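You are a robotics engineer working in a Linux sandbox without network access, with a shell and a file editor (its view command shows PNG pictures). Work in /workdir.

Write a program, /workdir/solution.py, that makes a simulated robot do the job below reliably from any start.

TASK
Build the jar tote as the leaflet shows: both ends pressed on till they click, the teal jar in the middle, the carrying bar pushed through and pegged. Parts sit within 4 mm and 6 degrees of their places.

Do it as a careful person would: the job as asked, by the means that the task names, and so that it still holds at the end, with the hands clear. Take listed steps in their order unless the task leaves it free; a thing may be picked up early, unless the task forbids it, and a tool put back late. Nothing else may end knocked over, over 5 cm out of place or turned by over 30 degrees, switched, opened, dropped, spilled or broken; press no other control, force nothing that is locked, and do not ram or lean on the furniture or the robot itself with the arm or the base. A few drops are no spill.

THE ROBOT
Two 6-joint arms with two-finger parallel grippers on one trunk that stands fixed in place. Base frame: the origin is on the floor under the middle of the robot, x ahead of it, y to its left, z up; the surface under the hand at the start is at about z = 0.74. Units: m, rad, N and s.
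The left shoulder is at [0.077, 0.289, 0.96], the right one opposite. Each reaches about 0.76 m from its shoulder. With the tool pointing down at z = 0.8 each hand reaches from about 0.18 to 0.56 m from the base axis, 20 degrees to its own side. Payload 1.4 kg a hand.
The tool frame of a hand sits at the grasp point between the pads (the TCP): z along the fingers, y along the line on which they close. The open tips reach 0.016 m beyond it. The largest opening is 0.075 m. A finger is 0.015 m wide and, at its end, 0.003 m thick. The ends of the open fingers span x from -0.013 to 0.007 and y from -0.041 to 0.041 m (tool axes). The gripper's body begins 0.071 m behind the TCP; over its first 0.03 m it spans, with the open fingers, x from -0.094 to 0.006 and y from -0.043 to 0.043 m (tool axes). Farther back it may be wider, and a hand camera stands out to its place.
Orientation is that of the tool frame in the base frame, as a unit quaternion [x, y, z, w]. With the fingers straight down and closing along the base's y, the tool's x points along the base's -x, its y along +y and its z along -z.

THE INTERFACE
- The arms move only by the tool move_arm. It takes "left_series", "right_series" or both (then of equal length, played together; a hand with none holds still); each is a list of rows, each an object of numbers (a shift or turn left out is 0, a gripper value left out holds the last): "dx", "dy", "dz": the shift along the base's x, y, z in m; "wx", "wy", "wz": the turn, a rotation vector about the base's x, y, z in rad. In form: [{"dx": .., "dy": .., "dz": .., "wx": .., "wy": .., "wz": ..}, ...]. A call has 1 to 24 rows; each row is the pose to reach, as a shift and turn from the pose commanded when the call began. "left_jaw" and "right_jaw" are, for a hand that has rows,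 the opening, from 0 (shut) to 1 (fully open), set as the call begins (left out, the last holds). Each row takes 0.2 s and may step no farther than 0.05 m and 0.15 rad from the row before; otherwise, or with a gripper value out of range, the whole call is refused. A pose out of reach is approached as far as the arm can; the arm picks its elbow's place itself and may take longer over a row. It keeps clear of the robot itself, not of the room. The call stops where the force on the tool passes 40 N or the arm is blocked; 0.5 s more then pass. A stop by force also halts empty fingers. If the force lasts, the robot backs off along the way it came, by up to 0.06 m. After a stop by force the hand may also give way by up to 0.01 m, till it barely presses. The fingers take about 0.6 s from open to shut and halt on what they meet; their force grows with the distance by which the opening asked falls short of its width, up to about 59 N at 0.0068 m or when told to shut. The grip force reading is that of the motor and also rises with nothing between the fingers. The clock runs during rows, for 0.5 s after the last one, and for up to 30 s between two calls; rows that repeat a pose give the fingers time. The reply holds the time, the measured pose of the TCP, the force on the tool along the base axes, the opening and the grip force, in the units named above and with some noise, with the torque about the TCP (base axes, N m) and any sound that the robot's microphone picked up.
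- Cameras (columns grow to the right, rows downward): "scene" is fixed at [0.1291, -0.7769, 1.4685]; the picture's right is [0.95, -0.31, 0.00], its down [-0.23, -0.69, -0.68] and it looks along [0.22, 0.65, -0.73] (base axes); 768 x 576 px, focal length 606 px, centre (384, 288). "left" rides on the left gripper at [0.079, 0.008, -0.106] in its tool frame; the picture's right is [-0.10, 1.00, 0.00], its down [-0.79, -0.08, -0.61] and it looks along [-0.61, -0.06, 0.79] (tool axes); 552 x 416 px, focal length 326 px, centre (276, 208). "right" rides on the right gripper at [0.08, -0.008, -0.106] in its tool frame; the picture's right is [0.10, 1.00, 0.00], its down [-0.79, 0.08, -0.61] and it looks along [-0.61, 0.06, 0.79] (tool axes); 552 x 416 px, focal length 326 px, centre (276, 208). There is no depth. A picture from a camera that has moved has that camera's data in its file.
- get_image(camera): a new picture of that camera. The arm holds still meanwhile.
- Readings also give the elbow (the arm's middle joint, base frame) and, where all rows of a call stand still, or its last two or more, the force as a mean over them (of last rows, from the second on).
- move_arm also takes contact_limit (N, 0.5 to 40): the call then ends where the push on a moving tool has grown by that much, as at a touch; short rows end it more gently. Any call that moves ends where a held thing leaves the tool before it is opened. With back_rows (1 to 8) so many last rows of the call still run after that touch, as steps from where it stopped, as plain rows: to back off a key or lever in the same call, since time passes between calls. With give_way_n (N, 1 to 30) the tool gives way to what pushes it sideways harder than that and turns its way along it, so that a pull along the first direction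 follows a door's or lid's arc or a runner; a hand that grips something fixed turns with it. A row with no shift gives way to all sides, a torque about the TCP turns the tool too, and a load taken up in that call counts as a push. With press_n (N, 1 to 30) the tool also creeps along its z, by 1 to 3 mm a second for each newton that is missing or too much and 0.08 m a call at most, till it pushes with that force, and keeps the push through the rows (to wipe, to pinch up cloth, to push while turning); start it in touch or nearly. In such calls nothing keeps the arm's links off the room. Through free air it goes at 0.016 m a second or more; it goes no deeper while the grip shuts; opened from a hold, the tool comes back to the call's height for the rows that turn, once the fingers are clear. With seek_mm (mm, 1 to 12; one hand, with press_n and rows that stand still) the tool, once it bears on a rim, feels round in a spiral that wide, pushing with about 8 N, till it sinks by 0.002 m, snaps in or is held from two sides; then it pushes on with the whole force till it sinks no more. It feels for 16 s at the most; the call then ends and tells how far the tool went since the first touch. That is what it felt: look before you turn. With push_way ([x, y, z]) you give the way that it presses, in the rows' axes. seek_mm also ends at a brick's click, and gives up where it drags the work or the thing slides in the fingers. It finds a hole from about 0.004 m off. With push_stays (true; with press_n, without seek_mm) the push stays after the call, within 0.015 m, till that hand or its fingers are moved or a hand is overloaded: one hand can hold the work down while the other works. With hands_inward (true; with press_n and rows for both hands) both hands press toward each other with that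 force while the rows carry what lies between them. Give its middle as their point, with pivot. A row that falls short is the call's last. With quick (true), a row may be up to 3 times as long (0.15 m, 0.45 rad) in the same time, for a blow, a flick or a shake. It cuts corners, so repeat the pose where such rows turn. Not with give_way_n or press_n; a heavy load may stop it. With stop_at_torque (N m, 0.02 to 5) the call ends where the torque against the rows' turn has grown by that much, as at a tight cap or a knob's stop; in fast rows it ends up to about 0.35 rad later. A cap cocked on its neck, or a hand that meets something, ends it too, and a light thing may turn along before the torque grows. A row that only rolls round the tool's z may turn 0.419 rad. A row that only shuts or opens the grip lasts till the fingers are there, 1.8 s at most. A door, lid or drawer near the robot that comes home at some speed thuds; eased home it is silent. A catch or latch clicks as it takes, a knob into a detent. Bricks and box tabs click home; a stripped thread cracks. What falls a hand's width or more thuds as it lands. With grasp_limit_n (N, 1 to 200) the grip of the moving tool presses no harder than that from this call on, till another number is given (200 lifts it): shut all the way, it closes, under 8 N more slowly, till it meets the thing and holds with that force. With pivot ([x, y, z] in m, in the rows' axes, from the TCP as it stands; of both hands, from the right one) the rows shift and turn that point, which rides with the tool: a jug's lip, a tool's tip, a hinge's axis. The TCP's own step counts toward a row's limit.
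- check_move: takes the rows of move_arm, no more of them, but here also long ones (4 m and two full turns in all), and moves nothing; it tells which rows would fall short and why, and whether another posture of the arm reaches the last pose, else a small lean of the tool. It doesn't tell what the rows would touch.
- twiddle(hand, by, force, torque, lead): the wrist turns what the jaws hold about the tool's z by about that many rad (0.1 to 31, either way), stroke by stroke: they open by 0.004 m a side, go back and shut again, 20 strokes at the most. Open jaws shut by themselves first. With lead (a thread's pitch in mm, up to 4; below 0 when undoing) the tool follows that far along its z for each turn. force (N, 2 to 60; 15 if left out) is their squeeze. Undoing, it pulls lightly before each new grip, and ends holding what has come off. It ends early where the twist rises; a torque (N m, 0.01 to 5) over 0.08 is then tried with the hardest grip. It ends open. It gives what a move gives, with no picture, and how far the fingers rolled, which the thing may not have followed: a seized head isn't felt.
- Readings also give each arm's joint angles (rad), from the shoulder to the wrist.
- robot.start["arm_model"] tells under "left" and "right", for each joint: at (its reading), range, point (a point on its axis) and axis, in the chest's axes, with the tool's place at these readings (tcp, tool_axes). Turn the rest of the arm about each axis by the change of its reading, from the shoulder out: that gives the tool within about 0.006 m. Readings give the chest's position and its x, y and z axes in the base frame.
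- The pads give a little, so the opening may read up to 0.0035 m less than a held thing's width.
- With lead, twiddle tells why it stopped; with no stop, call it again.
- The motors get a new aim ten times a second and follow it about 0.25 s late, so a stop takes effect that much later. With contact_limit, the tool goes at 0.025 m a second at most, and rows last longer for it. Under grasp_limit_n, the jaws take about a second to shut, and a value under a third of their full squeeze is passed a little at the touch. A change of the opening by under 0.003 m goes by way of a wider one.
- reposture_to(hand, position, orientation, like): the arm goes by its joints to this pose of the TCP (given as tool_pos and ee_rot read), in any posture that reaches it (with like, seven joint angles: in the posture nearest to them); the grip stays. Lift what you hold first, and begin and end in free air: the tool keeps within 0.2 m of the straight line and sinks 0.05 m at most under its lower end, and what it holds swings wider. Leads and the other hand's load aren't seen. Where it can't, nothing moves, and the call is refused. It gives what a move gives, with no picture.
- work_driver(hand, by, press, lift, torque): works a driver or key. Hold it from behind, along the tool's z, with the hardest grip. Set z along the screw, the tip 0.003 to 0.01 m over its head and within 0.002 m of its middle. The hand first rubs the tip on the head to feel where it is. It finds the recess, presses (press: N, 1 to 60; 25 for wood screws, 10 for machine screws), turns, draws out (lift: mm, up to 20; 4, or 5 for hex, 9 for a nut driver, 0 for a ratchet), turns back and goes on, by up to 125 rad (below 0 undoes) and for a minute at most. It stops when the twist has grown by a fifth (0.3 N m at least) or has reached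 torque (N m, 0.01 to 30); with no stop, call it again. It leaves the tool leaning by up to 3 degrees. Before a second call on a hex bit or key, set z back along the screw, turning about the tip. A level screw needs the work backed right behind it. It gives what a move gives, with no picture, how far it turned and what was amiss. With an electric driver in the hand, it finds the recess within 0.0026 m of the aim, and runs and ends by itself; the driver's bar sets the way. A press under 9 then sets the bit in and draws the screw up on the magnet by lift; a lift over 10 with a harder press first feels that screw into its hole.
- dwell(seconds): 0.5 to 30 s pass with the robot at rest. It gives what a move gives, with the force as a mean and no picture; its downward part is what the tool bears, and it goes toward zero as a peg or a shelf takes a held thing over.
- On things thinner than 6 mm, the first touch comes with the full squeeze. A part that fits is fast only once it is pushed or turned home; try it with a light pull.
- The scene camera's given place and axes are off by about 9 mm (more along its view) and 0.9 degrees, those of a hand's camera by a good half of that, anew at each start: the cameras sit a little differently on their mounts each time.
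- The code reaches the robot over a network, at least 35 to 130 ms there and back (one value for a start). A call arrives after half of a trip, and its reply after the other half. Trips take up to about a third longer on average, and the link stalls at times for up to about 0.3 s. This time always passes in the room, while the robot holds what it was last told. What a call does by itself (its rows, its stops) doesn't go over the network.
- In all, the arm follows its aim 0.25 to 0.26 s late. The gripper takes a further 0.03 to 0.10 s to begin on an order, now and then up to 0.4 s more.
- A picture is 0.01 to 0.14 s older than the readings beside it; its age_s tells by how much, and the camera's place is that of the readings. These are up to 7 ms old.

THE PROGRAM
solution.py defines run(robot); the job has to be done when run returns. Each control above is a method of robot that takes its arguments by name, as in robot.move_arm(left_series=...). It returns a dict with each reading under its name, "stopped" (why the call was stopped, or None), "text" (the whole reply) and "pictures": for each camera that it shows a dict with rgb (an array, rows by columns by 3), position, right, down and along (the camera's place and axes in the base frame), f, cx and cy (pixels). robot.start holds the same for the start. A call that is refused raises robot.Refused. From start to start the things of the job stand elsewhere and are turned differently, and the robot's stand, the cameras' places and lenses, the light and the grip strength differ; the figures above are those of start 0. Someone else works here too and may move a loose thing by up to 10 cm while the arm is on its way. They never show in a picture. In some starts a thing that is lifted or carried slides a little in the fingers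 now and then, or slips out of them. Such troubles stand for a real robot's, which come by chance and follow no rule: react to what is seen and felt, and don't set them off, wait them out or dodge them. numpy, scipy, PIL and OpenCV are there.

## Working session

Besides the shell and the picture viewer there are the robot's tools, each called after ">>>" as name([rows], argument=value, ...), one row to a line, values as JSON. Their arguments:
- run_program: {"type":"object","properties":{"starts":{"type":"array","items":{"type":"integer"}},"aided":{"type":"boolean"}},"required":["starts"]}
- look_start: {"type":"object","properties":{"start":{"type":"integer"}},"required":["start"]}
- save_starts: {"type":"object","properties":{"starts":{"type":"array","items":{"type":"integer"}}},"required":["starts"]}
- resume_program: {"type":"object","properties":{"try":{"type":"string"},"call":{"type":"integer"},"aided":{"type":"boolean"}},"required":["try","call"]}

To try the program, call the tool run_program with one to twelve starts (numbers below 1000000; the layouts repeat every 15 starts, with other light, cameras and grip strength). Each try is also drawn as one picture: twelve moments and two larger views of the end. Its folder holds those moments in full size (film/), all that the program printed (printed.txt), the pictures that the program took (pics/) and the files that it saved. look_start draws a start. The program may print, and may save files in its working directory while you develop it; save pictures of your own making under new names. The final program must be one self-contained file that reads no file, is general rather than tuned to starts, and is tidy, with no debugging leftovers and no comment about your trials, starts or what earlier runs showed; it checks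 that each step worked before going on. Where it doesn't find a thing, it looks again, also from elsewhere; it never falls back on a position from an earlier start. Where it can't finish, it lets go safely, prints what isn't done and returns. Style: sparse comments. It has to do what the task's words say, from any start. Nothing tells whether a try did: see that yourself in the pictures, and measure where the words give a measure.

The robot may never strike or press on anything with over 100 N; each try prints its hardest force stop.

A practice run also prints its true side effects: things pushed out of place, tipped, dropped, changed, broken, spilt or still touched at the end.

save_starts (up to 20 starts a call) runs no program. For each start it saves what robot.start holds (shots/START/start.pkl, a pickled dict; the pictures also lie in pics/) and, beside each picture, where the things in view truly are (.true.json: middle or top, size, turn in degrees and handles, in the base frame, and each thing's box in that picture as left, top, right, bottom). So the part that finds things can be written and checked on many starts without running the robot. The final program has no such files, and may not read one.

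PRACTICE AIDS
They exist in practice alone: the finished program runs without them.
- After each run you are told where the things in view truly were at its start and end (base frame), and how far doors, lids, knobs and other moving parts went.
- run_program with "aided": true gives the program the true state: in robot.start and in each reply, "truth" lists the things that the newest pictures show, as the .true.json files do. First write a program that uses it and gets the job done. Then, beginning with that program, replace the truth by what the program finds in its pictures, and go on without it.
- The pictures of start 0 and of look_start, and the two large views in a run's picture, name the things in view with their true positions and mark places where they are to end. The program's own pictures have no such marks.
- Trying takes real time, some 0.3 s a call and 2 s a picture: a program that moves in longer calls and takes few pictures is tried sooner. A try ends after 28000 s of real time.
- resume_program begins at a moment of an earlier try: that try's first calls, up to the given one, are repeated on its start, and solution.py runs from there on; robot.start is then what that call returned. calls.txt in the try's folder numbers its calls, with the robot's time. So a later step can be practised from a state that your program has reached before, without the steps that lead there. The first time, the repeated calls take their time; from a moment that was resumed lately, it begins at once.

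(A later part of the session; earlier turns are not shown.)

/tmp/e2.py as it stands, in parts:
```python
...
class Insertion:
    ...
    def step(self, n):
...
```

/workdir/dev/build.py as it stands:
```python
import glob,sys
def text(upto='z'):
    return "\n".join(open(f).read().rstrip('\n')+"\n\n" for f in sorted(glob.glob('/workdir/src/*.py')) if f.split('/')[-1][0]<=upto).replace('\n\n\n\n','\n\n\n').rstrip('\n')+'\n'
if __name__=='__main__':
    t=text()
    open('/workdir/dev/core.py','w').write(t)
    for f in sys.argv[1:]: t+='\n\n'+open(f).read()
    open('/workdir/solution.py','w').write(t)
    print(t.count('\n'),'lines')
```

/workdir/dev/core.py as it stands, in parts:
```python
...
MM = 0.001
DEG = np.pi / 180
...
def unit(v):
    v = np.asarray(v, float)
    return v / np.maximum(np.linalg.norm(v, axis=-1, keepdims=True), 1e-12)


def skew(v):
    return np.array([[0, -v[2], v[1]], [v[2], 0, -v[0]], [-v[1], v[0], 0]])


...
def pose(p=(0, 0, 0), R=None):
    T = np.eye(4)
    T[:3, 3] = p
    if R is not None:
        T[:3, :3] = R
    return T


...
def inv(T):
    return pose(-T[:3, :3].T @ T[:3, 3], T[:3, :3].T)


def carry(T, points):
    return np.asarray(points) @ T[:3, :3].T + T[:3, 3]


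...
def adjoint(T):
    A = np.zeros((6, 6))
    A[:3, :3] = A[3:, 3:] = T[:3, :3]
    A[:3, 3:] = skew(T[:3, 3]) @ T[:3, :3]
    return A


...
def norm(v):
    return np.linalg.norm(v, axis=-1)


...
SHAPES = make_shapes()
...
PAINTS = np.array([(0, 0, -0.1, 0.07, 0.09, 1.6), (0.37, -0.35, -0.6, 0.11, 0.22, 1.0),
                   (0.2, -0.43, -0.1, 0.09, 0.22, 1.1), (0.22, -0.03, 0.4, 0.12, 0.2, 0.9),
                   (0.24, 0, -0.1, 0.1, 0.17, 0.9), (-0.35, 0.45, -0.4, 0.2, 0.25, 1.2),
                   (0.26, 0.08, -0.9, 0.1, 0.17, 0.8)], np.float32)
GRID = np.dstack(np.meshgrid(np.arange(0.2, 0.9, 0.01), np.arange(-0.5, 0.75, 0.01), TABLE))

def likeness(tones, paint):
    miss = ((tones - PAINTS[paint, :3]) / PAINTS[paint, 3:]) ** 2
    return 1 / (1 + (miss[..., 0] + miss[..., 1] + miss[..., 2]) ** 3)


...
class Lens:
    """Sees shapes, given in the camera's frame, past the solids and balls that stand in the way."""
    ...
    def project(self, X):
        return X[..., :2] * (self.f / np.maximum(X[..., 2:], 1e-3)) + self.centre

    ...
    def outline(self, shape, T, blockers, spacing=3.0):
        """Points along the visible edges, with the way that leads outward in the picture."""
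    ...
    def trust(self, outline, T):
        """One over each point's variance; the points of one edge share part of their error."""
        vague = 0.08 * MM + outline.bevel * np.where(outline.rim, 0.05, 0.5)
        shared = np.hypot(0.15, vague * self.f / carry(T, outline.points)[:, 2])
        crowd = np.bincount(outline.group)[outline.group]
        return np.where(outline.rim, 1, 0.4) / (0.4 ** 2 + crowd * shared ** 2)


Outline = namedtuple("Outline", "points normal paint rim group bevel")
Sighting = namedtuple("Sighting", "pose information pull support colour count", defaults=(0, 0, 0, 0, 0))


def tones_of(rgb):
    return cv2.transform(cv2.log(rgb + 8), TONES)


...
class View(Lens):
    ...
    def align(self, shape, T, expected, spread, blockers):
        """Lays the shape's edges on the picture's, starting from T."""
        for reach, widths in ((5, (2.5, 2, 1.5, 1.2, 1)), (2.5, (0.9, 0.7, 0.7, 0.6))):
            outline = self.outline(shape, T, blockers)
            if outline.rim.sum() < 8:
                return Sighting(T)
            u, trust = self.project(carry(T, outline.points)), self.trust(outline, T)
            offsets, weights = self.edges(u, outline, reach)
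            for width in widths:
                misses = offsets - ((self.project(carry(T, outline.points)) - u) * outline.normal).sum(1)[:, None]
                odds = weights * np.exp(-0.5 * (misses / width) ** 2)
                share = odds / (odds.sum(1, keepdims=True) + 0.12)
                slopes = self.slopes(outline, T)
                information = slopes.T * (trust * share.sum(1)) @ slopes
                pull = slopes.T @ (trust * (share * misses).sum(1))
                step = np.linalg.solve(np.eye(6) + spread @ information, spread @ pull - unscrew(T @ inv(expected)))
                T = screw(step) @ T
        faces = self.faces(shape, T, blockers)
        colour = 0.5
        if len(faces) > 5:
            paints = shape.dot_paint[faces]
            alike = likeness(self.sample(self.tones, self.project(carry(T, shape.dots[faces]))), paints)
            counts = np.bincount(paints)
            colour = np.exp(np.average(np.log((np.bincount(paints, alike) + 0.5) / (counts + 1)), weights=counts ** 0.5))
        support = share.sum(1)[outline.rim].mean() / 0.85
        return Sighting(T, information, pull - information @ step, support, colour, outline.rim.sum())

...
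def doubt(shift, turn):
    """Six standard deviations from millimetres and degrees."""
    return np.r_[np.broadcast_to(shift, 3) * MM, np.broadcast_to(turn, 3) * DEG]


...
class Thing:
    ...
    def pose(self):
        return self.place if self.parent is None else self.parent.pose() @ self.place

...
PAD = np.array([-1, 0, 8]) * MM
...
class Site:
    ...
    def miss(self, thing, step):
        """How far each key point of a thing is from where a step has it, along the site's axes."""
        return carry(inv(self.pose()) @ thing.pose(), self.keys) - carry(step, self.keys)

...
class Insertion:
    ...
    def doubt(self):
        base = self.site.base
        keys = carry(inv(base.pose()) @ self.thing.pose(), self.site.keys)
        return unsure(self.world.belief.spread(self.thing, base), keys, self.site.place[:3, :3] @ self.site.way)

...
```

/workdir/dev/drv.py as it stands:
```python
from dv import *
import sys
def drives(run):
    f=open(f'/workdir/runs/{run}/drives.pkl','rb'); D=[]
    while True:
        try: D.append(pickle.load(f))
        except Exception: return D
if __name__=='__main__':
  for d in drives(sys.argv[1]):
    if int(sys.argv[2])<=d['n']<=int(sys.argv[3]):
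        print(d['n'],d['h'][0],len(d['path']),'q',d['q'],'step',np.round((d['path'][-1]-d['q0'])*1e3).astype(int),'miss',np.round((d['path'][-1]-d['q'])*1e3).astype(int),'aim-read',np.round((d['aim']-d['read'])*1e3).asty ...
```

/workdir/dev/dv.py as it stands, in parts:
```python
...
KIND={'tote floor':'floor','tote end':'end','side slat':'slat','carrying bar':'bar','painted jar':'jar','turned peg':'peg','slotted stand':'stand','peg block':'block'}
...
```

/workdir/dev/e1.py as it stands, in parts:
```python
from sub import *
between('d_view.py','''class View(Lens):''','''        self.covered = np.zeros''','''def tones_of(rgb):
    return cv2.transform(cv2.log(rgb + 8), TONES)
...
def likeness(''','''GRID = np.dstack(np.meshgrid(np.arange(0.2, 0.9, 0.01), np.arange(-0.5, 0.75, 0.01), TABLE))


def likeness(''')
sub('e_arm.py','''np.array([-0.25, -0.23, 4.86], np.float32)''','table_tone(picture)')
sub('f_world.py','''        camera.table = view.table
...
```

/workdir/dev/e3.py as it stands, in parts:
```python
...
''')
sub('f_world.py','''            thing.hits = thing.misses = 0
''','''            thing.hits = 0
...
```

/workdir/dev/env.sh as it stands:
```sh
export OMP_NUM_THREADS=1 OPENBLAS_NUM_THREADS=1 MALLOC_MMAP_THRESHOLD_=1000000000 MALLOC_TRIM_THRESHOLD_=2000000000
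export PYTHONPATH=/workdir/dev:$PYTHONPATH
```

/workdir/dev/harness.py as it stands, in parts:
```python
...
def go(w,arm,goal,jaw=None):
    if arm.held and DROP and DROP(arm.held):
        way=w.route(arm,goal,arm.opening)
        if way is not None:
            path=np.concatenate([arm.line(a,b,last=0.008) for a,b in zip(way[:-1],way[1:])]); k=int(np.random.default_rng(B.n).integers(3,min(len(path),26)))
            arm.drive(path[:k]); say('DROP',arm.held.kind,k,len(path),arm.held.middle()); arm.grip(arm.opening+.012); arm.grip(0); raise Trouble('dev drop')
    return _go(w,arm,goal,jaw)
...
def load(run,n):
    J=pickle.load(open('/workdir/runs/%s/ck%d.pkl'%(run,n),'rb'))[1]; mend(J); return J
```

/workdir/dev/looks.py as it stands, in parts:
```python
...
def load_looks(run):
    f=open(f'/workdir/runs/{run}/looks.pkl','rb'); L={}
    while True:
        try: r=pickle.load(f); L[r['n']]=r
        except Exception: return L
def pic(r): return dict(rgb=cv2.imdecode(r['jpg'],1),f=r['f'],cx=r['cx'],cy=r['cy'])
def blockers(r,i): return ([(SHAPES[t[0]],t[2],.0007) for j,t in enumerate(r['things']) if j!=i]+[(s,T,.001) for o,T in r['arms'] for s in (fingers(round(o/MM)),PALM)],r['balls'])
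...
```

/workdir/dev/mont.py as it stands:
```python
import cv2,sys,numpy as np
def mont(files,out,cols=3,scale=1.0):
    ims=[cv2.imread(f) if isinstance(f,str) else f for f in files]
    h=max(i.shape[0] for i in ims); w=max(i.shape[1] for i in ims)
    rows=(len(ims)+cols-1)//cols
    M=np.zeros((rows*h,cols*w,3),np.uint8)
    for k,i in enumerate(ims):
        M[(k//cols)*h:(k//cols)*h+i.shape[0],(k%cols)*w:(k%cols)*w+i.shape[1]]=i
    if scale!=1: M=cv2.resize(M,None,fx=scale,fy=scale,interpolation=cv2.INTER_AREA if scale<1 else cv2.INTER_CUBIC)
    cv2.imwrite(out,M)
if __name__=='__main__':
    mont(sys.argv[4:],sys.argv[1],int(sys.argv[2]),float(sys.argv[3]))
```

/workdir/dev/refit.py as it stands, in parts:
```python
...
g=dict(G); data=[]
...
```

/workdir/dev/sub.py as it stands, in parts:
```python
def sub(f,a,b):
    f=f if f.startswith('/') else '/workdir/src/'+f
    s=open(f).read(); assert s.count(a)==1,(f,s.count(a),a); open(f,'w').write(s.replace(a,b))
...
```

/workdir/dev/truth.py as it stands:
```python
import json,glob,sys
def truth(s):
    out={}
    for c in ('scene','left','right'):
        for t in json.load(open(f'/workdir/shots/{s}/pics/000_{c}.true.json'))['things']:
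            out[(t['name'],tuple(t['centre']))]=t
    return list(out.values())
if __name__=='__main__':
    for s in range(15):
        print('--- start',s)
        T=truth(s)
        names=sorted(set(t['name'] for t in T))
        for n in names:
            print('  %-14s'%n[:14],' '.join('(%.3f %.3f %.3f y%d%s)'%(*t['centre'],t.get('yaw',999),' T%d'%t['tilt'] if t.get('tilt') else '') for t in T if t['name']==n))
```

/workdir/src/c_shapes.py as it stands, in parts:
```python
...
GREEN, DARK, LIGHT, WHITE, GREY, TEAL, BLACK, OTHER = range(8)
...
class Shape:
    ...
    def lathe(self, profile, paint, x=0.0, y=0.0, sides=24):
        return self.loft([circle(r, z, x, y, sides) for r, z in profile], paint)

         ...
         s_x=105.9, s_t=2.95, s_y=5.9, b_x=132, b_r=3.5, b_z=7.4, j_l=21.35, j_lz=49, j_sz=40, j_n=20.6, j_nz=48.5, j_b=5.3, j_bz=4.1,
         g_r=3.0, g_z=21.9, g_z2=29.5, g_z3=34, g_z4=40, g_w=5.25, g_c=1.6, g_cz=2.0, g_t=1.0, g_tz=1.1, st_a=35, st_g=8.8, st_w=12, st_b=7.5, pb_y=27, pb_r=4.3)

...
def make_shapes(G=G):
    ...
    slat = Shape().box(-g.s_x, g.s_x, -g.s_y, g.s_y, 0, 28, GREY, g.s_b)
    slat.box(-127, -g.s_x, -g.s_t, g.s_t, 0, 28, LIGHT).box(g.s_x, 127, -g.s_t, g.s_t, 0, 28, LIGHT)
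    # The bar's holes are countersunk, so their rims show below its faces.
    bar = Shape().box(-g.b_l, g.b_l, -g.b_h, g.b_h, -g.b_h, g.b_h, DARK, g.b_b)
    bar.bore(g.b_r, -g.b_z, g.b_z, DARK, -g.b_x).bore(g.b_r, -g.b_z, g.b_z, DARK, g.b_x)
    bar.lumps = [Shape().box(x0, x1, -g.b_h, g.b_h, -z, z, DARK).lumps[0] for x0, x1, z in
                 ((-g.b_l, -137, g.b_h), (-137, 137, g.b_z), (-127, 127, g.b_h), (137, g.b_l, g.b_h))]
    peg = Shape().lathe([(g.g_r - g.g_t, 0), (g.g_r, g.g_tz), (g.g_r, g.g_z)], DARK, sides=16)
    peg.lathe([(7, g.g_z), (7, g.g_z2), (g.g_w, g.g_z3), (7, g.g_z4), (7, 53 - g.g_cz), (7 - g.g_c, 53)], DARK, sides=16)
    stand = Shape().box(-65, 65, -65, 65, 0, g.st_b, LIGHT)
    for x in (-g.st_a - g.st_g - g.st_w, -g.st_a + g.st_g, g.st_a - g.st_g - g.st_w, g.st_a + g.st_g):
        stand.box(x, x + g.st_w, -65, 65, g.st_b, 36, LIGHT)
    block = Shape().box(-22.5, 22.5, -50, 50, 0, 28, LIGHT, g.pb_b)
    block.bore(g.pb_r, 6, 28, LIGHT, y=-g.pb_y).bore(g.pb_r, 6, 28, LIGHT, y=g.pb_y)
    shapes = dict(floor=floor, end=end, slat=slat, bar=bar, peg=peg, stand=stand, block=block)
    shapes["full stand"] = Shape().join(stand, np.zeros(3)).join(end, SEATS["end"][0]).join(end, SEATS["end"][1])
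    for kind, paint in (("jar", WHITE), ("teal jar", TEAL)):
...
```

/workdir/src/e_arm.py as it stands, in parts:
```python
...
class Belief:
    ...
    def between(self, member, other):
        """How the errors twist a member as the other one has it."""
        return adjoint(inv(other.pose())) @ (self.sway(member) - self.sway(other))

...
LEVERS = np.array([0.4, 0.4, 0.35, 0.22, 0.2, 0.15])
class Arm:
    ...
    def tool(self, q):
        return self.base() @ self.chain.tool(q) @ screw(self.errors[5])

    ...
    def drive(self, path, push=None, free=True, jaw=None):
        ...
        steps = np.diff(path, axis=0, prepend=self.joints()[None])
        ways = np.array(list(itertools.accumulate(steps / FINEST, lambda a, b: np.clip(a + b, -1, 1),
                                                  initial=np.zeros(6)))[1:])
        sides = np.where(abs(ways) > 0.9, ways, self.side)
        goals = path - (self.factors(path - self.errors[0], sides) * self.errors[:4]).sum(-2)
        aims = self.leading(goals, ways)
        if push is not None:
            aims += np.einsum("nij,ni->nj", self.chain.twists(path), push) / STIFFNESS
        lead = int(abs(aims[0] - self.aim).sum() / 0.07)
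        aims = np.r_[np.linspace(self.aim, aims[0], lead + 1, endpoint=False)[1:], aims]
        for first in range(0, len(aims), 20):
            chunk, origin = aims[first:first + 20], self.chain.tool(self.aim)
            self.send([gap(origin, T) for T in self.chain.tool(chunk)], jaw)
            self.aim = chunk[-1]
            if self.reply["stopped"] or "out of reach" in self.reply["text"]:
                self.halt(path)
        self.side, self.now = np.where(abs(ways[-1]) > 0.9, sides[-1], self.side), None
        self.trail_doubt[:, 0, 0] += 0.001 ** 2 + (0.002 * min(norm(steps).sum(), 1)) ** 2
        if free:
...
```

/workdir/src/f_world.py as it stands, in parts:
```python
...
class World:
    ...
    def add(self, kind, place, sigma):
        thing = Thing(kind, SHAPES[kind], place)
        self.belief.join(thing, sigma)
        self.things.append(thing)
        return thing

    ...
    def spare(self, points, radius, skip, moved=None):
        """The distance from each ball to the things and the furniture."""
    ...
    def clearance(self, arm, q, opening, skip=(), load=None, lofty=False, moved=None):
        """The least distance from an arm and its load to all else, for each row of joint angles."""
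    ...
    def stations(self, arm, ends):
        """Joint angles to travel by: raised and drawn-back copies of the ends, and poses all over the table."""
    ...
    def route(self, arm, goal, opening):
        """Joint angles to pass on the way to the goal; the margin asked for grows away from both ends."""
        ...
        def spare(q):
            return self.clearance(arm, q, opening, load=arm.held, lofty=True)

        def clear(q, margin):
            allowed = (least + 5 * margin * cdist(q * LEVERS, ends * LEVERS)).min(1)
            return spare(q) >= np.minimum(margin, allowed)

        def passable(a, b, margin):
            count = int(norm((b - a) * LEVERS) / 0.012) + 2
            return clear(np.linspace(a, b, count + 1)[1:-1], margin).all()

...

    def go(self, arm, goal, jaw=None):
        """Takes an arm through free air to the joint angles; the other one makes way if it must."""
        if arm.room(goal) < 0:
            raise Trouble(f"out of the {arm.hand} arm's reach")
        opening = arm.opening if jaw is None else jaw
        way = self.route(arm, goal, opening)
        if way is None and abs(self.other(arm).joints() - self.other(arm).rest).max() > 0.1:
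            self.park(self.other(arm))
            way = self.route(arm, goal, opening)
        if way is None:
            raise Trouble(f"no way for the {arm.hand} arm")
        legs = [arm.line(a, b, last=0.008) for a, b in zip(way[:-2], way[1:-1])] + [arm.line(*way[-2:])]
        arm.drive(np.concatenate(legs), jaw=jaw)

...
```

```bash
cd /workdir/dev; . ./env.sh; cat sub.py; cat t_miss.py; cat feas.py | head -60; cp -r ../src ../src_029
```

```text
def sub(f,a,b):
    f=f if f.startswith('/') else '/workdir/src/'+f
    s=open(f).read(); assert s.count(a)==1,(f,s.count(a),a); open(f,'w').write(s.replace(a,b))
def between(f,a,b,new):
    f=f if f.startswith('/') else '/workdir/src/'+f
    s=open(f).read(); assert s.count(a)==1,(f,s.count(a),a); i=s.index(a); j=s.index(b,i+1) if b else len(s); open(f,'w').write(s[:i]+new+s[j:])
from dv import *
import sys,glob
from drv import drives
for run in sys.argv[1:]:
    seen=set()
    for d in drives(run):
        m=abs(d['path'][-1]-d['q']).max()
        if m>.045 and d['free'] and d['h'] not in seen:
            seen.add(d['h']); print(run,d['n'],d['h'],len(d['path']),'from',d['q0'],'to',d['path'][-1],'got',d['q'],'max',d['path'].max(0),'min',d['path'].min(0))
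from t2 import *
def setup(st):
    import os
    R=Replay(runs(st)); w=World(R); T=alltruth(st); c=f'/workdir/dev/cache/bounds{st}.json'
    if not os.path.exists(c):
        os.makedirs('/workdir/dev/cache',exist_ok=True); sc=Scout(w); log=R.log; pics=[i for i,l in enumerate(log) if l[0]=='get_image']
        for arm in w.arms: w.see_fingers(arm,View(R.start['pictures'][arm.hand],arm.camera.table))
        for k in (2,3,1,0,6,5,4,10,9,8,13,12,11):
            i=pics[k]
            for arm in w.arms:
                h=arm.hand; r=([R.start]+[l[2] for l in log[:i] if l[0]=='move_arm' and h+'_series' in l[1]])[-1]
                arm.opening=r[h+'_grip_width']; arm.note(pose(r[h+'_tool_pos'],Rotation.from_quat(r[h+'_ee_rot']).as_matrix()))
            R.i=i; sc.scan({'scene':w.scene,'left':w.arms[0].camera,'right':w.arms[1].camera}[log[i][1]['camera']])
        sc.bounds(); json.dump([w.wall,w.leaflet,[(t.kind,t.pose().tolist()) for t in w.things],w.green.tolist()],open(c,'w')); w=World(R)
    w.wall,w.leaflet,things,green=json.load(open(c)); w.green=np.array(green)
    for k,P in things: w.add(k,np.array(P),doubt((1,1,.2),(0,0,.6)))
    for arm in w.arms: arm.read=arm.rest.copy(); arm.now=None; arm.opening=.02
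    return w
def desc(g): 
    return 'p%s w%.0f lean%.0f tip%.0f'%(np.round(carry(g.hold,PAD)/MM).astype(int).tolist(),g.width/MM,np.degrees(np.arccos(-g.hold[2,2]))*np.sign(g.hold[2,0]+1e-9),norm(gap(g.hold,g.take)[3:])/DEG)
if __name__=='__main__':
  for st in map(int,sys.argv[1:]):
    w=setup(st); J=Job.__new__(Job); J.world=w; J.setbacks=0; t0=time.process_time(); out=[]; f=w.all('floor')[0]
    while True:
        steps=J.open_steps()
        if not steps: break
        k=steps[0][0].kind; things=[t for t in w.all(k) if t.site is None or k=='bar']
        c,arm,th,g,turn,site=min((e+(s,) for s in steps[0] for e in J.options(s,things)),key=lambda e:e[0])
        out.append('%s %.1f %s'%(k[:3],c,arm.hand[0])+(' '+desc(g) if c>4 or k=='bar' else ''))
        th.site=site; th.parent=f; th.place=site.goal.copy()
    print(st,'yaw %.0f'%np.degrees(yaw_of(f.place[:3,0])),f.place[:2,3].round(2),' | '.join(out),'cpu %.0f'%(time.process_time()-t0),flush=True)
```

```bash
cd /workdir/dev; . ./env.sh; cat > ed1.py <<'E'
from sub import *
sub('d_view.py','''    miss = ((tones - PAINTS[paint, :3]) / PAINTS[paint, 3:]) ** 2
    return 1 / (1 + (miss[..., 0] + miss[..., 1] + miss[..., 2]) ** 3)
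''','''    miss = (tones - PAINTS[paint, :3]) / PAINTS[paint, 3:]
    shade = np.maximum(miss[..., 2], -SHADOW * miss[..., 2])
    return 1 / (1 + (miss[..., 0] ** 2 + miss[..., 1] ** 2 + shade ** 2) ** 3)
''')
sub('d_view.py','''GRID = np.dstack(''','''# Being too dark counts less against a paint than being too bright.
SHADOW = 0.6
GRID = np.dstack(''')
sub('d_view.py','''        return np.where(outline.rim, 1, 0.4) / (0.4 ** 2 + crowd * shared ** 2)
''','''        return np.where(outline.rim, 1, 0.4) / (0.4 ** 2 + crowd * shared ** 2)

    def evidence(self, outline, T, shares, misses=0):
        """The information on the shape's twist, and the pull on it. Light and blur may swell the whole rim a little."""
        slopes, trust = np.c_[self.slopes(outline, T), outline.rim], self.trust(outline, T)
        information, pull = slopes.T * (trust * shares) @ slopes, slopes.T @ (trust * misses)
        swell = np.hypot(0.25, 0.05 * MM * self.f / carry(T, outline.points)[:, 2].mean())
        lever = information[:6, 6] / (information[6, 6] + swell ** -2)
        return information[:6, :6] - np.outer(lever, information[6, :6]), pull[:6] - lever * pull[6]
''')
sub('d_view.py','''            u, trust = self.project(carry(T, outline.points)), self.trust(outline, T)
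''','''            u = self.project(carry(T, outline.points))
''')
sub('d_view.py','''                slopes = self.slopes(outline, T)
                information = slopes.T * (trust * share.sum(1)) @ slopes
                pull = slopes.T @ (trust * (share * misses).sum(1))
''','''                information, pull = self.evidence(outline, T, share.sum(1), (share * misses).sum(1))
''')
E
python ed1.py; python build.py; cat > d4.py <<'E'
"single-view fits of held pegs in the own camera: depth of the tip against the belief, with a weak prior"
from dv import *
from looks import *
import core,glob
ev=Lens.evidence
def plain(s,o,T,shares,misses=0):
    S,t=s.slopes(o,T),s.trust(o,T); return S.T*(t*shares)@S,S.T@(t*misses)
for run in ('029_start12','029_start113','029_start3','029_start11','029_start14','029_start4'):
    cks=sorted(int(f.split('ck')[-1][:-4]) for f in glob.glob(f'/workdir/runs/{run}/ck*.pkl'))
    w=pickle.load(open(f'/workdir/runs/{run}/ck{cks[0]}.pkl','rb'))[1].world; tab={a.hand:a.camera.table for a in w.arms}
    L=load_looks(run); k=0
    for n,r in L.items():
        for i,t in enumerate(r['things']):
            if t[0]=='peg' and t[4] and r['cam']!='scene' and norm(carry(t[2],(0,0,.045))-carry(r['arms'][r['cam']=='right'][1],PAD))<.006 and k<9 and n%2:
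                k+=1; v=View(pic(r),tab[r['cam']]); out=[]
                for f in (plain,ev):
                    Lens.evidence=f; A=adjoint(t[2]@pose((0,0,.03)))*doubt(4,5); s=v.align(SHAPES['peg'],t[2],t[2],A@A.T,blockers(r,i))
                    P=np.linalg.inv(np.linalg.inv(A@A.T)+s.information); X=s.pose[:3,3]; h=unit(X)@np.c_[np.eye(3),-skew(X)]
                    out.append('%.1f +-%.1f sup %.2f col %.2f'%((norm(X)-norm(t[2][:3,3]))*1e3,np.sqrt(h@P@h)*1e3,s.support,s.colour))
                print(run,n,*out,sep=' | ')
E
python d4.py
```

```text
2370 lines
029_start12 | 401 | 0.2 +-0.3 sup 1.00 col 0.62 | -0.5 +-0.6 sup 0.99 col 0.61
029_start12 | 403 | 0.5 +-0.4 sup 0.98 col 0.65 | -0.6 +-0.7 sup 0.97 col 0.64
029_start12 | 461 | -0.2 +-0.4 sup 0.97 col 0.79 | -0.8 +-0.5 sup 0.97 col 0.78
029_start12 | 463 | -0.3 +-0.4 sup 1.00 col 0.77 | -0.6 +-0.5 sup 1.00 col 0.76
029_start12 | 467 | 1.1 +-0.4 sup 1.00 col 0.77 | 0.8 +-0.5 sup 1.00 col 0.77
029_start12 | 473 | 0.6 +-0.4 sup 0.97 col 0.77 | 0.6 +-0.5 sup 1.00 col 0.77
029_start12 | 479 | 0.5 +-0.4 sup 1.00 col 0.78 | 0.4 +-0.5 sup 1.00 col 0.77
029_start12 | 487 | -1.0 +-0.4 sup 1.00 col 0.76 | -1.4 +-0.5 sup 1.00 col 0.76
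029_start12 | 499 | 1.2 +-0.4 sup 1.00 col 0.76 | 0.9 +-0.5 sup 1.00 col 0.74
029_start113 | 577 | -0.2 +-0.4 sup 0.95 col 0.64 | -0.9 +-0.5 sup 0.90 col 0.62
029_start113 | 579 | 0.1 +-0.4 sup 0.90 col 0.62 | -0.2 +-0.5 sup 0.89 col 0.62
029_start113 | 583 | 0.2 +-0.4 sup 0.93 col 0.63 | 0.2 +-0.5 sup 0.89 col 0.61
029_start113 | 641 | 3.6 +-2.3 sup 0.83 col 0.39 | 3.4 +-2.7 sup 0.83 col 0.39
029_start113 | 643 | 2.6 +-2.9 sup 0.96 col 0.31 | 2.2 +-2.8 sup 0.96 col 0.33
029_start113 | 661 | 1.4 +-1.0 sup 0.96 col 0.32 | 1.4 +-2.1 sup 0.96 col 0.32
029_start113 | 675 | -0.4 +-1.0 sup 0.85 col 0.64 | 0.0 +-2.1 sup 0.87 col 0.64
029_start113 | 677 | -0.5 +-1.1 sup 0.91 col 0.69 | -0.3 +-2.1 sup 0.86 col 0.69
029_start113 | 679 | -0.1 +-1.0 sup 1.00 col 0.60 | 0.3 +-2.1 sup 1.00 col 0.60
029_start3 | 411 | 1.2 +-2.4 sup 0.96 col 0.68 | 1.1 +-2.3 sup 0.97 col 0.68
029_start3 | 413 | 0.2 +-4.3 sup 0.85 col 0.37 | 0.2 +-4.3 sup 0.85 col 0.37
029_start11 | 359 | 0.7 +-0.5 sup 1.00 col 0.60 | 0.3 +-0.6 sup 0.99 col 0.58
029_start11 | 371 | -1.0 +-1.7 sup 0.92 col 0.76 | -3.3 +-2.3 sup 0.94 col 0.75
029_start11 | 373 | -1.9 +-0.9 sup 0.91 col 0.71 | -0.9 +-1.2 sup 0.90 col 0.73
029_start11 | 401 | 1.3 +-1.3 sup 0.96 col 0.60 | 1.1 +-1.6 sup 0.95 col 0.60
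029_start11 | 403 | 2.6 +-1.4 sup 0.96 col 0.55 | 1.6 +-1.6 sup 0.96 col 0.55
029_start14 | 419 | 0.0 +-0.4 sup 0.99 col 0.57 | -1.0 +-0.7 sup 0.97 col 0.56
029_start14 | 421 | 0.3 +-0.4 sup 0.96 col 0.56 | -0.9 +-0.8 sup 0.95 col 0.54
029_start14 | 495 | 0.1 +-1.0 sup 0.93 col 0.89 | -0.9 +-1.4 sup 0.95 col 0.89
029_start14 | 497 | 0.7 +-1.0 sup 0.86 col 0.90 | -0.1 +-1.5 sup 0.88 col 0.91
029_start14 | 501 | -0.9 +-0.9 sup 0.92 col 0.91 | 0.9 +-1.5 sup 0.89 col 0.91
029_start4 | 401 | -0.1 +-0.3 sup 1.00 col 0.74 | -0.8 +-0.6 sup 1.01 col 0.73
029_start4 | 403 | 1.4 +-1.1 sup 0.99 col 0.72 | 1.3 +-1.1 sup 0.98 col 0.72
029_start4 | 433 | -1.8 +-0.8 sup 0.97 col 0.93 | -1.6 +-1.4 sup 0.97 col 0.93
029_start4 | 443 | -1.8 +-1.5 sup 0.95 col 0.90 | 0.7 +-2.0 sup 0.90 col 0.89
029_start4 | 445 | -2.4 +-1.4 sup 0.85 col 0.84 | -2.0 +-1.9 sup 0.86 col 0.84
```

```bash
cd /workdir/dev; . ./env.sh; cat > d5.py <<'E'
"range bias of single-view fits against the truth, relative to the floor's fit in the same picture"
from dv import *
from looks import *
import core,glob,sys
res={}
for run in [r.split('/')[-1] for r in sorted(glob.glob('/workdir/runs/029_*')+glob.glob('/workdir/runs/024_*'))]:
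    cks=sorted(int(f.split('ck')[-1][:-4]) for f in glob.glob(f'/workdir/runs/{run}/ck*.pkl'))
    w=pickle.load(open(f'/workdir/runs/{run}/ck{cks[0]}.pkl','rb'))[1].world; tab={a.hand:a.camera.table for a in w.arms}
    L=load_looks(run); mine={}
    for n,r in L.items():
        fl=[t for t in r['things'] if t[0]=='floor' and t[3]=='+']; tf=[t for t in r['truth'] or [] if t['name']=='tote floor']
        if not fl or not tf or r['cam']=='scene': continue
        F=fl[0][2]; Fw=r['eye']@F; yaw=tf[0]['yaw']*DEG
        for i,t in enumerate(r['things']):
            if t[0] in sys.argv[1:] and t[4] and t[3]=='+':
                sh=SHAPES[t[0]]; c=carry(t[2],sh.middle)
                if norm(c)>.2 or norm(carry(inv(F),c)[:2])>.16: continue
                v=View(pic(r),tab[r['cam']]); A=adjoint(t[2]@pose(sh.middle))*doubt(4,3); s=v.align(sh,t[2],t[2],A@A.T,blockers(r,i))
                if s.count<50 or s.support<.85: continue
                P=np.linalg.inv(np.linalg.inv(A@A.T)+s.information); X=carry(s.pose,sh.middle); h=unit(X)@np.c_[np.eye(3),-skew(X)]
                rel=r['eye'][:3,:3]@(X-carry(F,(0,0,.0115)))
                cands=[np.array(q['centre'])-np.r_[tf[0]['centre'][:2],.7515] for q in r['truth'] if KIND.get(q['name'])==t[0]]
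                if not cands or np.sqrt(h@P@h)>.001: continue
                e=min((rel-q for q in cands),key=norm)
                if norm(e)<.008: mine.setdefault(t[0],[]).append(np.r_[e@r['eye'][:3,:3]@unit(X)/norm(X)*100,e[2]*1e3])
    for k,v in mine.items(): print(run,k,len(v),np.mean(v,0),np.std(v,0)); res.setdefault(k,[]).append(np.mean(v,0))
for k,v in res.items(): print(k,np.mean(v,0),np.std(v,0))
E
python d5.py peg; python - <<'E'
import json
for t in json.load(open('/workdir/shots/0/pics/000_scene.true.json')) if isinstance(json.load(open('/workdir/shots/0/pics/000_scene.true.json')),list) else []:
    if 'peg' in t['name'] or 'floor' in t['name']: print(t)
E
```

```text
024_start1 peg 3 [1.16 0.15] [0.75 0.28]
024_start10 peg 2 [ 2.05 -1.08] [0.15 0.22]
024_start2 peg 4 [ 2.2  -0.17] [0.32 0.19]
024_start6 peg 2 [ 2.72 -2.16] [2.15 1.74]
024_start7 peg 4 [ 0.71 -0.34] [0.41 0.11]
024_start9 peg 5 [ 1.26 -0.64] [0.19 0.24]
029_start11 peg 6 [ 1.02 -0.24] [0.72 0.63]
029_start110 peg 4 [-0.02 -0.15] [0.2  0.24]
029_start112 peg 2 [ 2.35 -1.78] [0.26 0.05]
029_start113 peg 4 [ 1.61 -0.26] [0.49 0.13]
029_start12 peg 31 [ 1.35 -0.59] [0.63 0.48]
029_start14 peg 2 [ 1.05 -1.35] [0.02 0.02]
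029_start3 peg 4 [ 1.1  -0.22] [0.27 0.37]
029_start4 peg 2 [ 1.5  -0.36] [0.1  0.14]
peg [ 1.43 -0.66] [0.69 0.66]
```

```bash
cd /workdir/dev; . ./env.sh; cat refit.py; cat setg.py; ls /workdir/shots/0/pics; python - <<'E'
import json,glob
for f in glob.glob('/workdir/shots/[0-3]/pics/*scene*.true.json'):
    d=json.load(open(f)); d=d if isinstance(d,list) else d.get('things',d)
    for t in d:
        if 'turned' in t['name']: print(t)
E
```

```text
"refit.py prefix-list run:maxcall ... : shape parameters from logged looks, poses free"
from looks import *
import core
KINDS={'f':'floor','i':'floor','w':'floor','p':'floor','e':'end','s':'slat','b':'bar','j':'jar','g':'peg','st':'stand','pb':'block'}
names=[k for k in G if k.split('_')[0] in sys.argv[1].split(',') and k not in ('w_x','p_x')]
g=dict(G); data=[]
for a in sys.argv[2:]:
    run,mx=a.split(':'); last=None
    for n,r in load_looks(run).items():
        if n>int(mx) or r['cam']=='scene': continue
        for i,t in enumerate(r['things']):
            k=t[0].replace('teal ','')
            if t[3]=='+' and any(KINDS[m.split('_')[0]]==k for m in names) and norm(carry(t[2],SHAPES[k].middle))<.3:
                if any(d[1][0]==t[0] and d[0]['cam']==r['cam'] and norm(gap(d[1][2],t[2])[:3])<.004 for d in data[-30:]): continue
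                data.append((r,t,i,[t[2]]))
print(len(data))
def edges_only(g):
    done=Shape.done; Shape.done=lambda s,*a:s
    try: return make_shapes(g)
    finally: Shape.done=done
for it in range(3):
    S=make_shapes(g); E0=edges_only(g); dE={}
    for m in names:
        E1=edges_only(dict(g,**{m:g[m]+.01}))
        for k in E0: dE.setdefault(k,[]).append((np.array(E1[k].edges)-np.array(E0[k].edges))/.01)
    A=np.zeros((len(names)+1,)*2); b=np.zeros(len(names)+1); last=None
    for r,t,i,P in data:
        if r is not last: v=View(pic(r),TABLE0); last=r
        sh=S[t[0]]; bl=blockers(r,i); fr=adjoint(P[0]@pose(sh.middle)); sp=(fr*doubt(1,.7)**2)@fr.T
        f=v.align(sh,P[0],t[2],sp,bl); P[0]=f.pose
        if f.support<.6 or f.count<60: continue
        x=ba_terms(v,sh,f.pose,bl,dE[t[0]])
        if x is None: continue
        Sl,D,miss,W,o=x; D=np.c_[D,o.rim]; J=np.c_[Sl,D]; H=J.T*W@J; h=J.T@(W*miss); H[:6,:6]+=np.linalg.inv(sp)
        K=np.linalg.solve(H[:6,:6],H[:6,6:]); A+=H[6:,6:]-H[6:,:6]@K; b+=h[6:]-K.T@h[:6]
    C=np.linalg.inv(A+np.eye(len(A))/1.**2); d=C@b
    for m,x in zip(names,d): g[m]+=x
    print(' '.join('%s=%.2f(%.2f)'%(m,g[m],s) for m,s in zip(names,np.sqrt(np.diag(C)))),'bias %.2f'%d[-1])
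import re,sys
s=open('/workdir/src/c_shapes.py').read()
for a in sys.argv[1:]:
    k,v=a.split('='); s,n=re.subn(r'\b%s=[-\d.]+'%k,a,s); assert n==1,k
open('/workdir/src/c_shapes.py','w').write(s)
000_left.json
000_left.png
000_left.true.json
000_right.json
000_right.png
000_right.true.json
000_scene.json
000_scene.png
000_scene.true.json
{'name': 'turned peg', 'centre': [0.329, -0.458, 0.766], 'size': [0.014, 0.014, 0.053], 'yaw': 49.0, 'tilt': 0, 'foot_top_z': [0.74, 0.793], 'box': [398, 439, 409, 472]}
{'name': 'turned peg', 'centre': [0.348, -0.393, 0.772], 'size': [0.014, 0.014, 0.053], 'yaw': 9.0, 'tilt': 0, 'foot_top_z': [0.746, 0.799], 'box': [392, 400, 402, 423]}
{'name': 'turned peg', 'centre': [0.264, -0.322, 0.766], 'size': [0.014, 0.014, 0.053], 'yaw': 137.0, 'tilt': 0, 'foot_top_z': [0.74, 0.793], 'box': [257, 390, 273, 443]}
{'name': 'turned peg', 'centre': [0.299, -0.486, 0.766], 'size': [0.014, 0.014, 0.053], 'yaw': 41.0, 'tilt': 0, 'foot_top_z': [0.74, 0.793], 'box': [296, 486, 317, 552]}
{'name': 'turned peg', 'centre': [0.24, -0.507, 0.766], 'size': [0.014, 0.014, 0.053], 'yaw': 113.0, 'tilt': 0, 'foot_top_z': [0.74, 0.793], 'box': [393, 511, 406, 536]}
{'name': 'turned peg', 'centre': [0.31, -0.492, 0.766], 'size': [0.014, 0.014, 0.053], 'yaw': 152.0, 'tilt': 0, 'foot_top_z': [0.74, 0.793], 'box': [444, 482, 458, 507]}
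{'name': 'turned peg', 'centre': [0.328, -0.275, 0.766], 'size': [0.014, 0.014, 0.053], 'yaw': 73.0, 'tilt': 0, 'foot_top_z': [0.74, 0.793], 'box': [555, 268, 569, 285]}
{'name': 'turned peg', 'centre': [0.282, -0.466, 0.766], 'size': [0.014, 0.014, 0.053], 'yaw': -100.0, 'tilt': 0, 'foot_top_z': [0.74, 0.793], 'box': [680, 230, 699, 248]}
```

```bash
cd /workdir/dev; . ./env.sh; cat > ed2.py <<'E'
from sub import *
sub('c_shapes.py','''peg.lathe([(7, g.g_z), (7, g.g_z2), (g.g_w, g.g_z3), (7, g.g_z4), (7, 53 - g.g_cz), (7 - g.g_c, 53)], DARK, sides=16)''',
'''peg.lathe([(g.g_R, g.g_z), (g.g_R, g.g_z2), (g.g_w, g.g_z3), (g.g_R, g.g_z4), (g.g_R, 52.5 - g.g_cz), (g.g_R - g.g_c, 52.5)], DARK, sides=16)''')
sub('c_shapes.py','g_r=3.0,','g_R=7.0, g_r=3.0,')
E
python ed2.py; python build.py; time python refit.py g 029_start12:729 029_start11:500 029_start14:600 029_start3:500 029_start4:500 024_start9:700 024_start2:500
```

```text
2370 lines
160
g_R=6.90(0.03) g_r=2.87(0.04) g_z=21.75(0.06) g_z2=29.66(0.09) g_z3=33.92(0.08) g_z4=39.40(0.11) g_w=5.28(0.04) g_c=1.41(0.05) g_cz=1.78(0.06) g_t=0.81(0.11) g_tz=1.02(0.08) bias -0.06
g_R=6.86(0.03) g_r=2.84(0.04) g_z=21.71(0.05) g_z2=29.69(0.09) g_z3=33.93(0.08) g_z4=39.20(0.11) g_w=5.27(0.04) g_c=1.35(0.06) g_cz=1.65(0.06) g_t=0.77(0.10) g_tz=0.96(0.09) bias 0.00
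g_R=6.87(0.03) g_r=2.85(0.04) g_z=21.62(0.05) g_z2=29.62(0.09) g_z3=33.86(0.08) g_z4=39.09(0.11) g_w=5.27(0.04) g_c=1.39(0.06) g_cz=1.63(0.06) g_t=0.69(0.10) g_tz=0.85(0.09) bias -0.02
real	0m16.156s
user	0m14.766s
sys	0m1.375s
```

```bash
cd /workdir/dev; . ./env.sh; python setg.py g_R=6.9 g_r=2.88 g_z=21.7 g_z2=29.6 g_z3=33.9 g_z4=39.2 g_w=5.27 g_c=1.4 g_cz=1.65 g_t=0.75 g_tz=0.9; python build.py; python d5.py peg jar slat end bar | tail -5
```

```text
2370 lines
end [ 0.14 -0.26] [0.18 0.2 ]
slat [ 0.29 -0.7 ] [0.55 1.03]
jar [ 0.2  -0.18] [0.25 0.44]
peg [ 0.84 -0.41] [0.72 0.59]
bar [ 0.13 -0.27] [0.59 1.32]
```

```bash
cd /workdir/runs; grep -H "TROUBLE" 02[347]_*/live.txt 029*/live.txt | grep -v "dev drop\|no hand\|no way" | cut -c1-130 | awk '{$2="";$3="";print}' | head -70; grep -H "confirm" 02*/live.txt | awk -F'[][]' '{n=split($4,a," "); if (a[1]^2+a[2]^2+a[3]^2>64) print}' | cut -c1-120
```

```text
023_start1/live.txt:[157   TROUBLE out of the left arm's reach
023_start1/live.txt:[157   TROUBLE out of the left arm's reach
023_start1/live.txt:[324   TROUBLE the bar is not where it was
023_start1/live.txt:[363   TROUBLE the bar is not where it was
023_start1/live.txt:[473   TROUBLE the bar is not where it was
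023_start2/live.txt:[31   TROUBLE the end is not where it was
023_start2/live.txt:[91   TROUBLE the end is not where it was
023_start2/live.txt:[148   TROUBLE the end is not where it was
023_start2/live.txt:[202   TROUBLE the end is not where it was
023_start2/live.txt:[261   TROUBLE the end is not where it was
023_start3/live.txt:[161   TROUBLE the slat has shifted
023_start4/live.txt:[104   TROUBLE the left arm was stopped: stopped in row 20 (left hand): the held thing left the tool;
023_start5/live.txt:[298   TROUBLE the right arm was stopped: stopped in row 10 (right hand): the held thing left the tool
023_start5/live.txt:[436   TROUBLE the bar is not where it was
023_start5/live.txt:[467   TROUBLE the bar is not where it was
023_start5/live.txt:[612   TROUBLE no bar was in sight
023_start5/live.txt:[753   TROUBLE no bar was in sight
023_start6/live.txt:[360   TROUBLE the bar is not where it was
023_start6/live.txt:[420   TROUBLE the bar is not where it was
023_start6/live.txt:[514   TROUBLE the bar has shifted
023_start6/live.txt:[538   TROUBLE the bar is not where it was
023_start6/live.txt:[580   TROUBLE the bar is not where it was
023_start7/live.txt:[228   TROUBLE the slat is not where it was
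023_start7/live.txt:[267   TROUBLE the slat is not where it was
023_start7/live.txt:[362   TROUBLE the slat is not where it was
023_start8/live.txt:[399   TROUBLE the peg did not stay in its place
024_start1/live.txt:[149   TROUBLE out of the left arm's reach
024_start1/live.txt:[149   TROUBLE out of the left arm's reach
024_start1/live.txt:[149   TROUBLE out of the left arm's reach
024_start10/live.txt:[279   TROUBLE the jar has shifted
024_start12/live.txt:[295   TROUBLE the fingers missed the teal jar
024_start12/live.txt:[299   TROUBLE the teal jar has shifted
024_start12/live.txt:[331   TROUBLE the right arm was stopped: stopped in row 4 (right hand): the force on the tool passed
024_start12/live.txt:[464   TROUBLE the right arm was stopped: stopped in row 20 (right hand): the arm was blocked (forea
024_start12/live.txt:[467   TROUBLE the right arm was stopped: stopped in row 20 (right hand): the arm was blocked; the c
024_start12/live.txt:[489   TROUBLE the left arm was stopped: stopped in row 11 (left hand): the arm was blocked (forearm
024_start12/live.txt:[497   TROUBLE the right arm was stopped: stopped in row 15 (right hand): the arm was blocked; the c
024_start4/live.txt:[226   TROUBLE out of the right arm's reach
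024_start4/live.txt:[230   TROUBLE the slat is not where it was
024_start9/live.txt:[128   TROUBLE the slat does not sit well
024_start9/live.txt:[350   TROUBLE the fingers missed the bar
024_start9/live.txt:[352   TROUBLE the left arm was stopped: stopped in row 17 (left hand): the arm was blocked (forearm o
029_start105/live.txt:[390   TROUBLE the peg is not where it was
029_start105/live.txt:[425   TROUBLE the peg is not where it was
029_start105/live.txt:[432   TROUBLE the peg has shifted
029_start105/live.txt:[434   TROUBLE the peg is not where it was
029_start105/live.txt:[447   TROUBLE the peg is not where it was
029_start105/live.txt:[457   TROUBLE the peg is not where it was
029_start110/live.txt:[230   TROUBLE the right arm was stopped: stopped in row 10 (right hand): the held thing left the to
029_start112/live.txt:[306   TROUBLE the jar is not where it was
029_start113/live.txt:[441   TROUBLE the bar has shifted
029_start113/live.txt:[516   TROUBLE the peg is not where it was
029_start113/live.txt:[532   TROUBLE the peg is not where it was
029_start113/live.txt:[546   TROUBLE the peg is not where it was
029_start113/live.txt:[598   TROUBLE the peg does not sit well
029_start113/live.txt:[736   TROUBLE the peg does not go in
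029_start12/live.txt:[411   TROUBLE the peg is not where it was
029_start12/live.txt:[441   TROUBLE the peg is not where it was
029_start12/live.txt:[537   TROUBLE the peg does not go in
029_start12/live.txt:[658   TROUBLE the peg does not go in
029_start14/live.txt:[232   TROUBLE the teal jar has shifted
029_start14/live.txt:[263   TROUBLE the right arm was stopped: stopped in row 10 (right hand): the held thing left the too
029_start3/live.txt:[418   TROUBLE the right arm refused a move: row 4 steps farther than a row can; nothing moved
029_start4/live.txt:[311   TROUBLE the bar is not where it was
029_start9/live.txt:[304   TROUBLE the right arm was stopped: stopped in row 9 (right hand): the held thing left the tool
023_start3/live.txt:[161 t308 c41] confirm [-8.7  2.   4.6  0.3  0.4 -0.4]
023_start6/live.txt:[514 t1001 c127] confirm [18.  -1.  -4.9 -0.   0.  -0.1]
024_start10/live.txt:[279 t554 c73] confirm [  2.6  56.5   0.2  -0.    0.2 -13.6]
024_start12/live.txt:[299 t608 c81] confirm [24.7  5.3 -8.2  0.6  0.2  2. ]
029_start105/live.txt:[432 t845 c113] confirm [-3.   1.7 29.5 -0.9  4.7  1.2]
029_start113/live.txt:[441 t886 c126] confirm [-8.4 -0.2  6.6 -0.8  2.7  0.1]
029_start14/live.txt:[232 t443 c59] confirm [-55.8  18.8  10.2  -1.5  -0.1  -8.4]
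```

```bash
cd /workdir/dev; . ./env.sh; cat > ed3.py <<'E'
from sub import *
import re
# peg scale
s=open('/workdir/src/c_shapes.py').read().replace('52.5 - g.g_cz','52.2 - g.g_cz').replace('g.g_c, 52.5)','g.g_c, 52.2)'); open('/workdir/src/c_shapes.py','w').write(s)

# rows never too long
sub('e_arm.py','''        lead = int(abs(aims[0] - self.aim).sum() / 0.07)
        aims = np.r_[np.linspace(self.aim, aims[0], lead + 1, endpoint=False)[1:], aims]
''','''        aims = np.r_[self.aim[None], aims]
        tools = self.chain.tool(aims)
        rows = [max(norm(step[:3]) / 0.042, norm(step[3:]) / 0.13) for step in map(gap, tools, tools[1:])]
        rows[0] = max(rows[0], abs(aims[1] - aims[0]).sum() / 0.07)
        aims = np.concatenate([np.linspace(a, b, int(count) + 2)[1:] for a, b, count in zip(aims, aims[1:], rows)])
''')

# routes
between('f_world.py','''        def passable(a, b, margin):''','''    def go(self''','''        def snag(a, b, margin):
            q = np.linspace(a, b, int(norm((b - a) * LEVERS) / 0.012) + 3)[1:-1]
            for some in np.split(q[np.argsort(np.arange(len(q)) % 4, kind="stable")], [(len(q) + 3) // 4]):
                tight = some[~clear(some, margin)] if len(some) else some
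                if len(tight):
                    return tight[len(tight) // 2]
            return None

        least = np.minimum(spare(ends), 0.02) - 0.0025
        if snag(*ends, 0.025) is None:
            return ends
        for margin in (0.025, 0.016, 0.016, 0.009, 0.009):
            nodes = self.stations(arm, ends)
            nodes = np.r_[ends, nodes[clear(nodes, margin)]]
            lengths, known = cdist(nodes * LEVERS, nodes * LEVERS), set()
            cost = lengths + 0.06
            for _ in range(150):
                before = dijkstra(cost, indices=1, return_predecessors=True)[1]
                if before[0] < 0:
                    break
                way = [0]
                while way[-1] != 1:
                    way.append(before[way[-1]])
                for a, b in zip(way, way[1:]):
                    tight = None if (a, b) in known else snag(nodes[a], nodes[b], margin)
                    if tight is not None:
                        # Other legs that pass close by are likely to be blocked as well.
                        far = norm((nodes - tight) * LEVERS)
                        along = np.clip((far[:, None] ** 2 - far ** 2 + lengths ** 2) / (2 * lengths + 1e-9), 0, lengths)
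                        past = far[:, None] ** 2 - along * ((far[:, None] ** 2 - far ** 2) / (lengths + 1e-9) + lengths - along)
                        cost += 0.15 * np.exp(-past / 0.035 ** 2) * (cost > 0)
                        cost[a, b] = cost[b, a] = 0
                        break
                    known.add((a, b))
                else:
                    return nodes[way]
        return None

''')
E
python ed3.py; python build.py; cat > d6.py <<'E'
from dv import *
import harness,core,time
core.trace=lambda *a: None
J=harness.load('029_start9',303); w=J.world; arm=w.arms[1]
goal=np.array([ 0.88,0.89,-0.24,-0.63,0.01,0.29])
for i in range(8):
    t=time.time(); r=w.route(arm,goal,arm.opening); print(None if r is None else (len(r),norm(np.diff(r,axis=0)*LEVERS).sum().round(2),w.clearance(arm,np.concatenate([np.linspace(a,b,20) for a,b in zip(r,r[1:])])[8:-8],arm.opening,load=arm.held,lofty=True).min().round(3)),'%.1f'%(time.time()-t))
E
python d6.py
```

```text
2384 lines
(4, np.float64(0.78), np.float64(0.027)) 0.5
(4, np.float64(0.82), np.float64(0.028)) 0.5
(4, np.float64(0.79), np.float64(0.027)) 0.5
(4, np.float64(0.77), np.float64(0.025)) 0.4
(4, np.float64(0.83), np.float64(0.027)) 0.6
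(4, np.float64(0.75), np.float64(0.025)) 0.4
(4, np.float64(0.82), np.float64(0.028)) 0.5
(4, np.float64(0.82), np.float64(0.028)) 0.4
```

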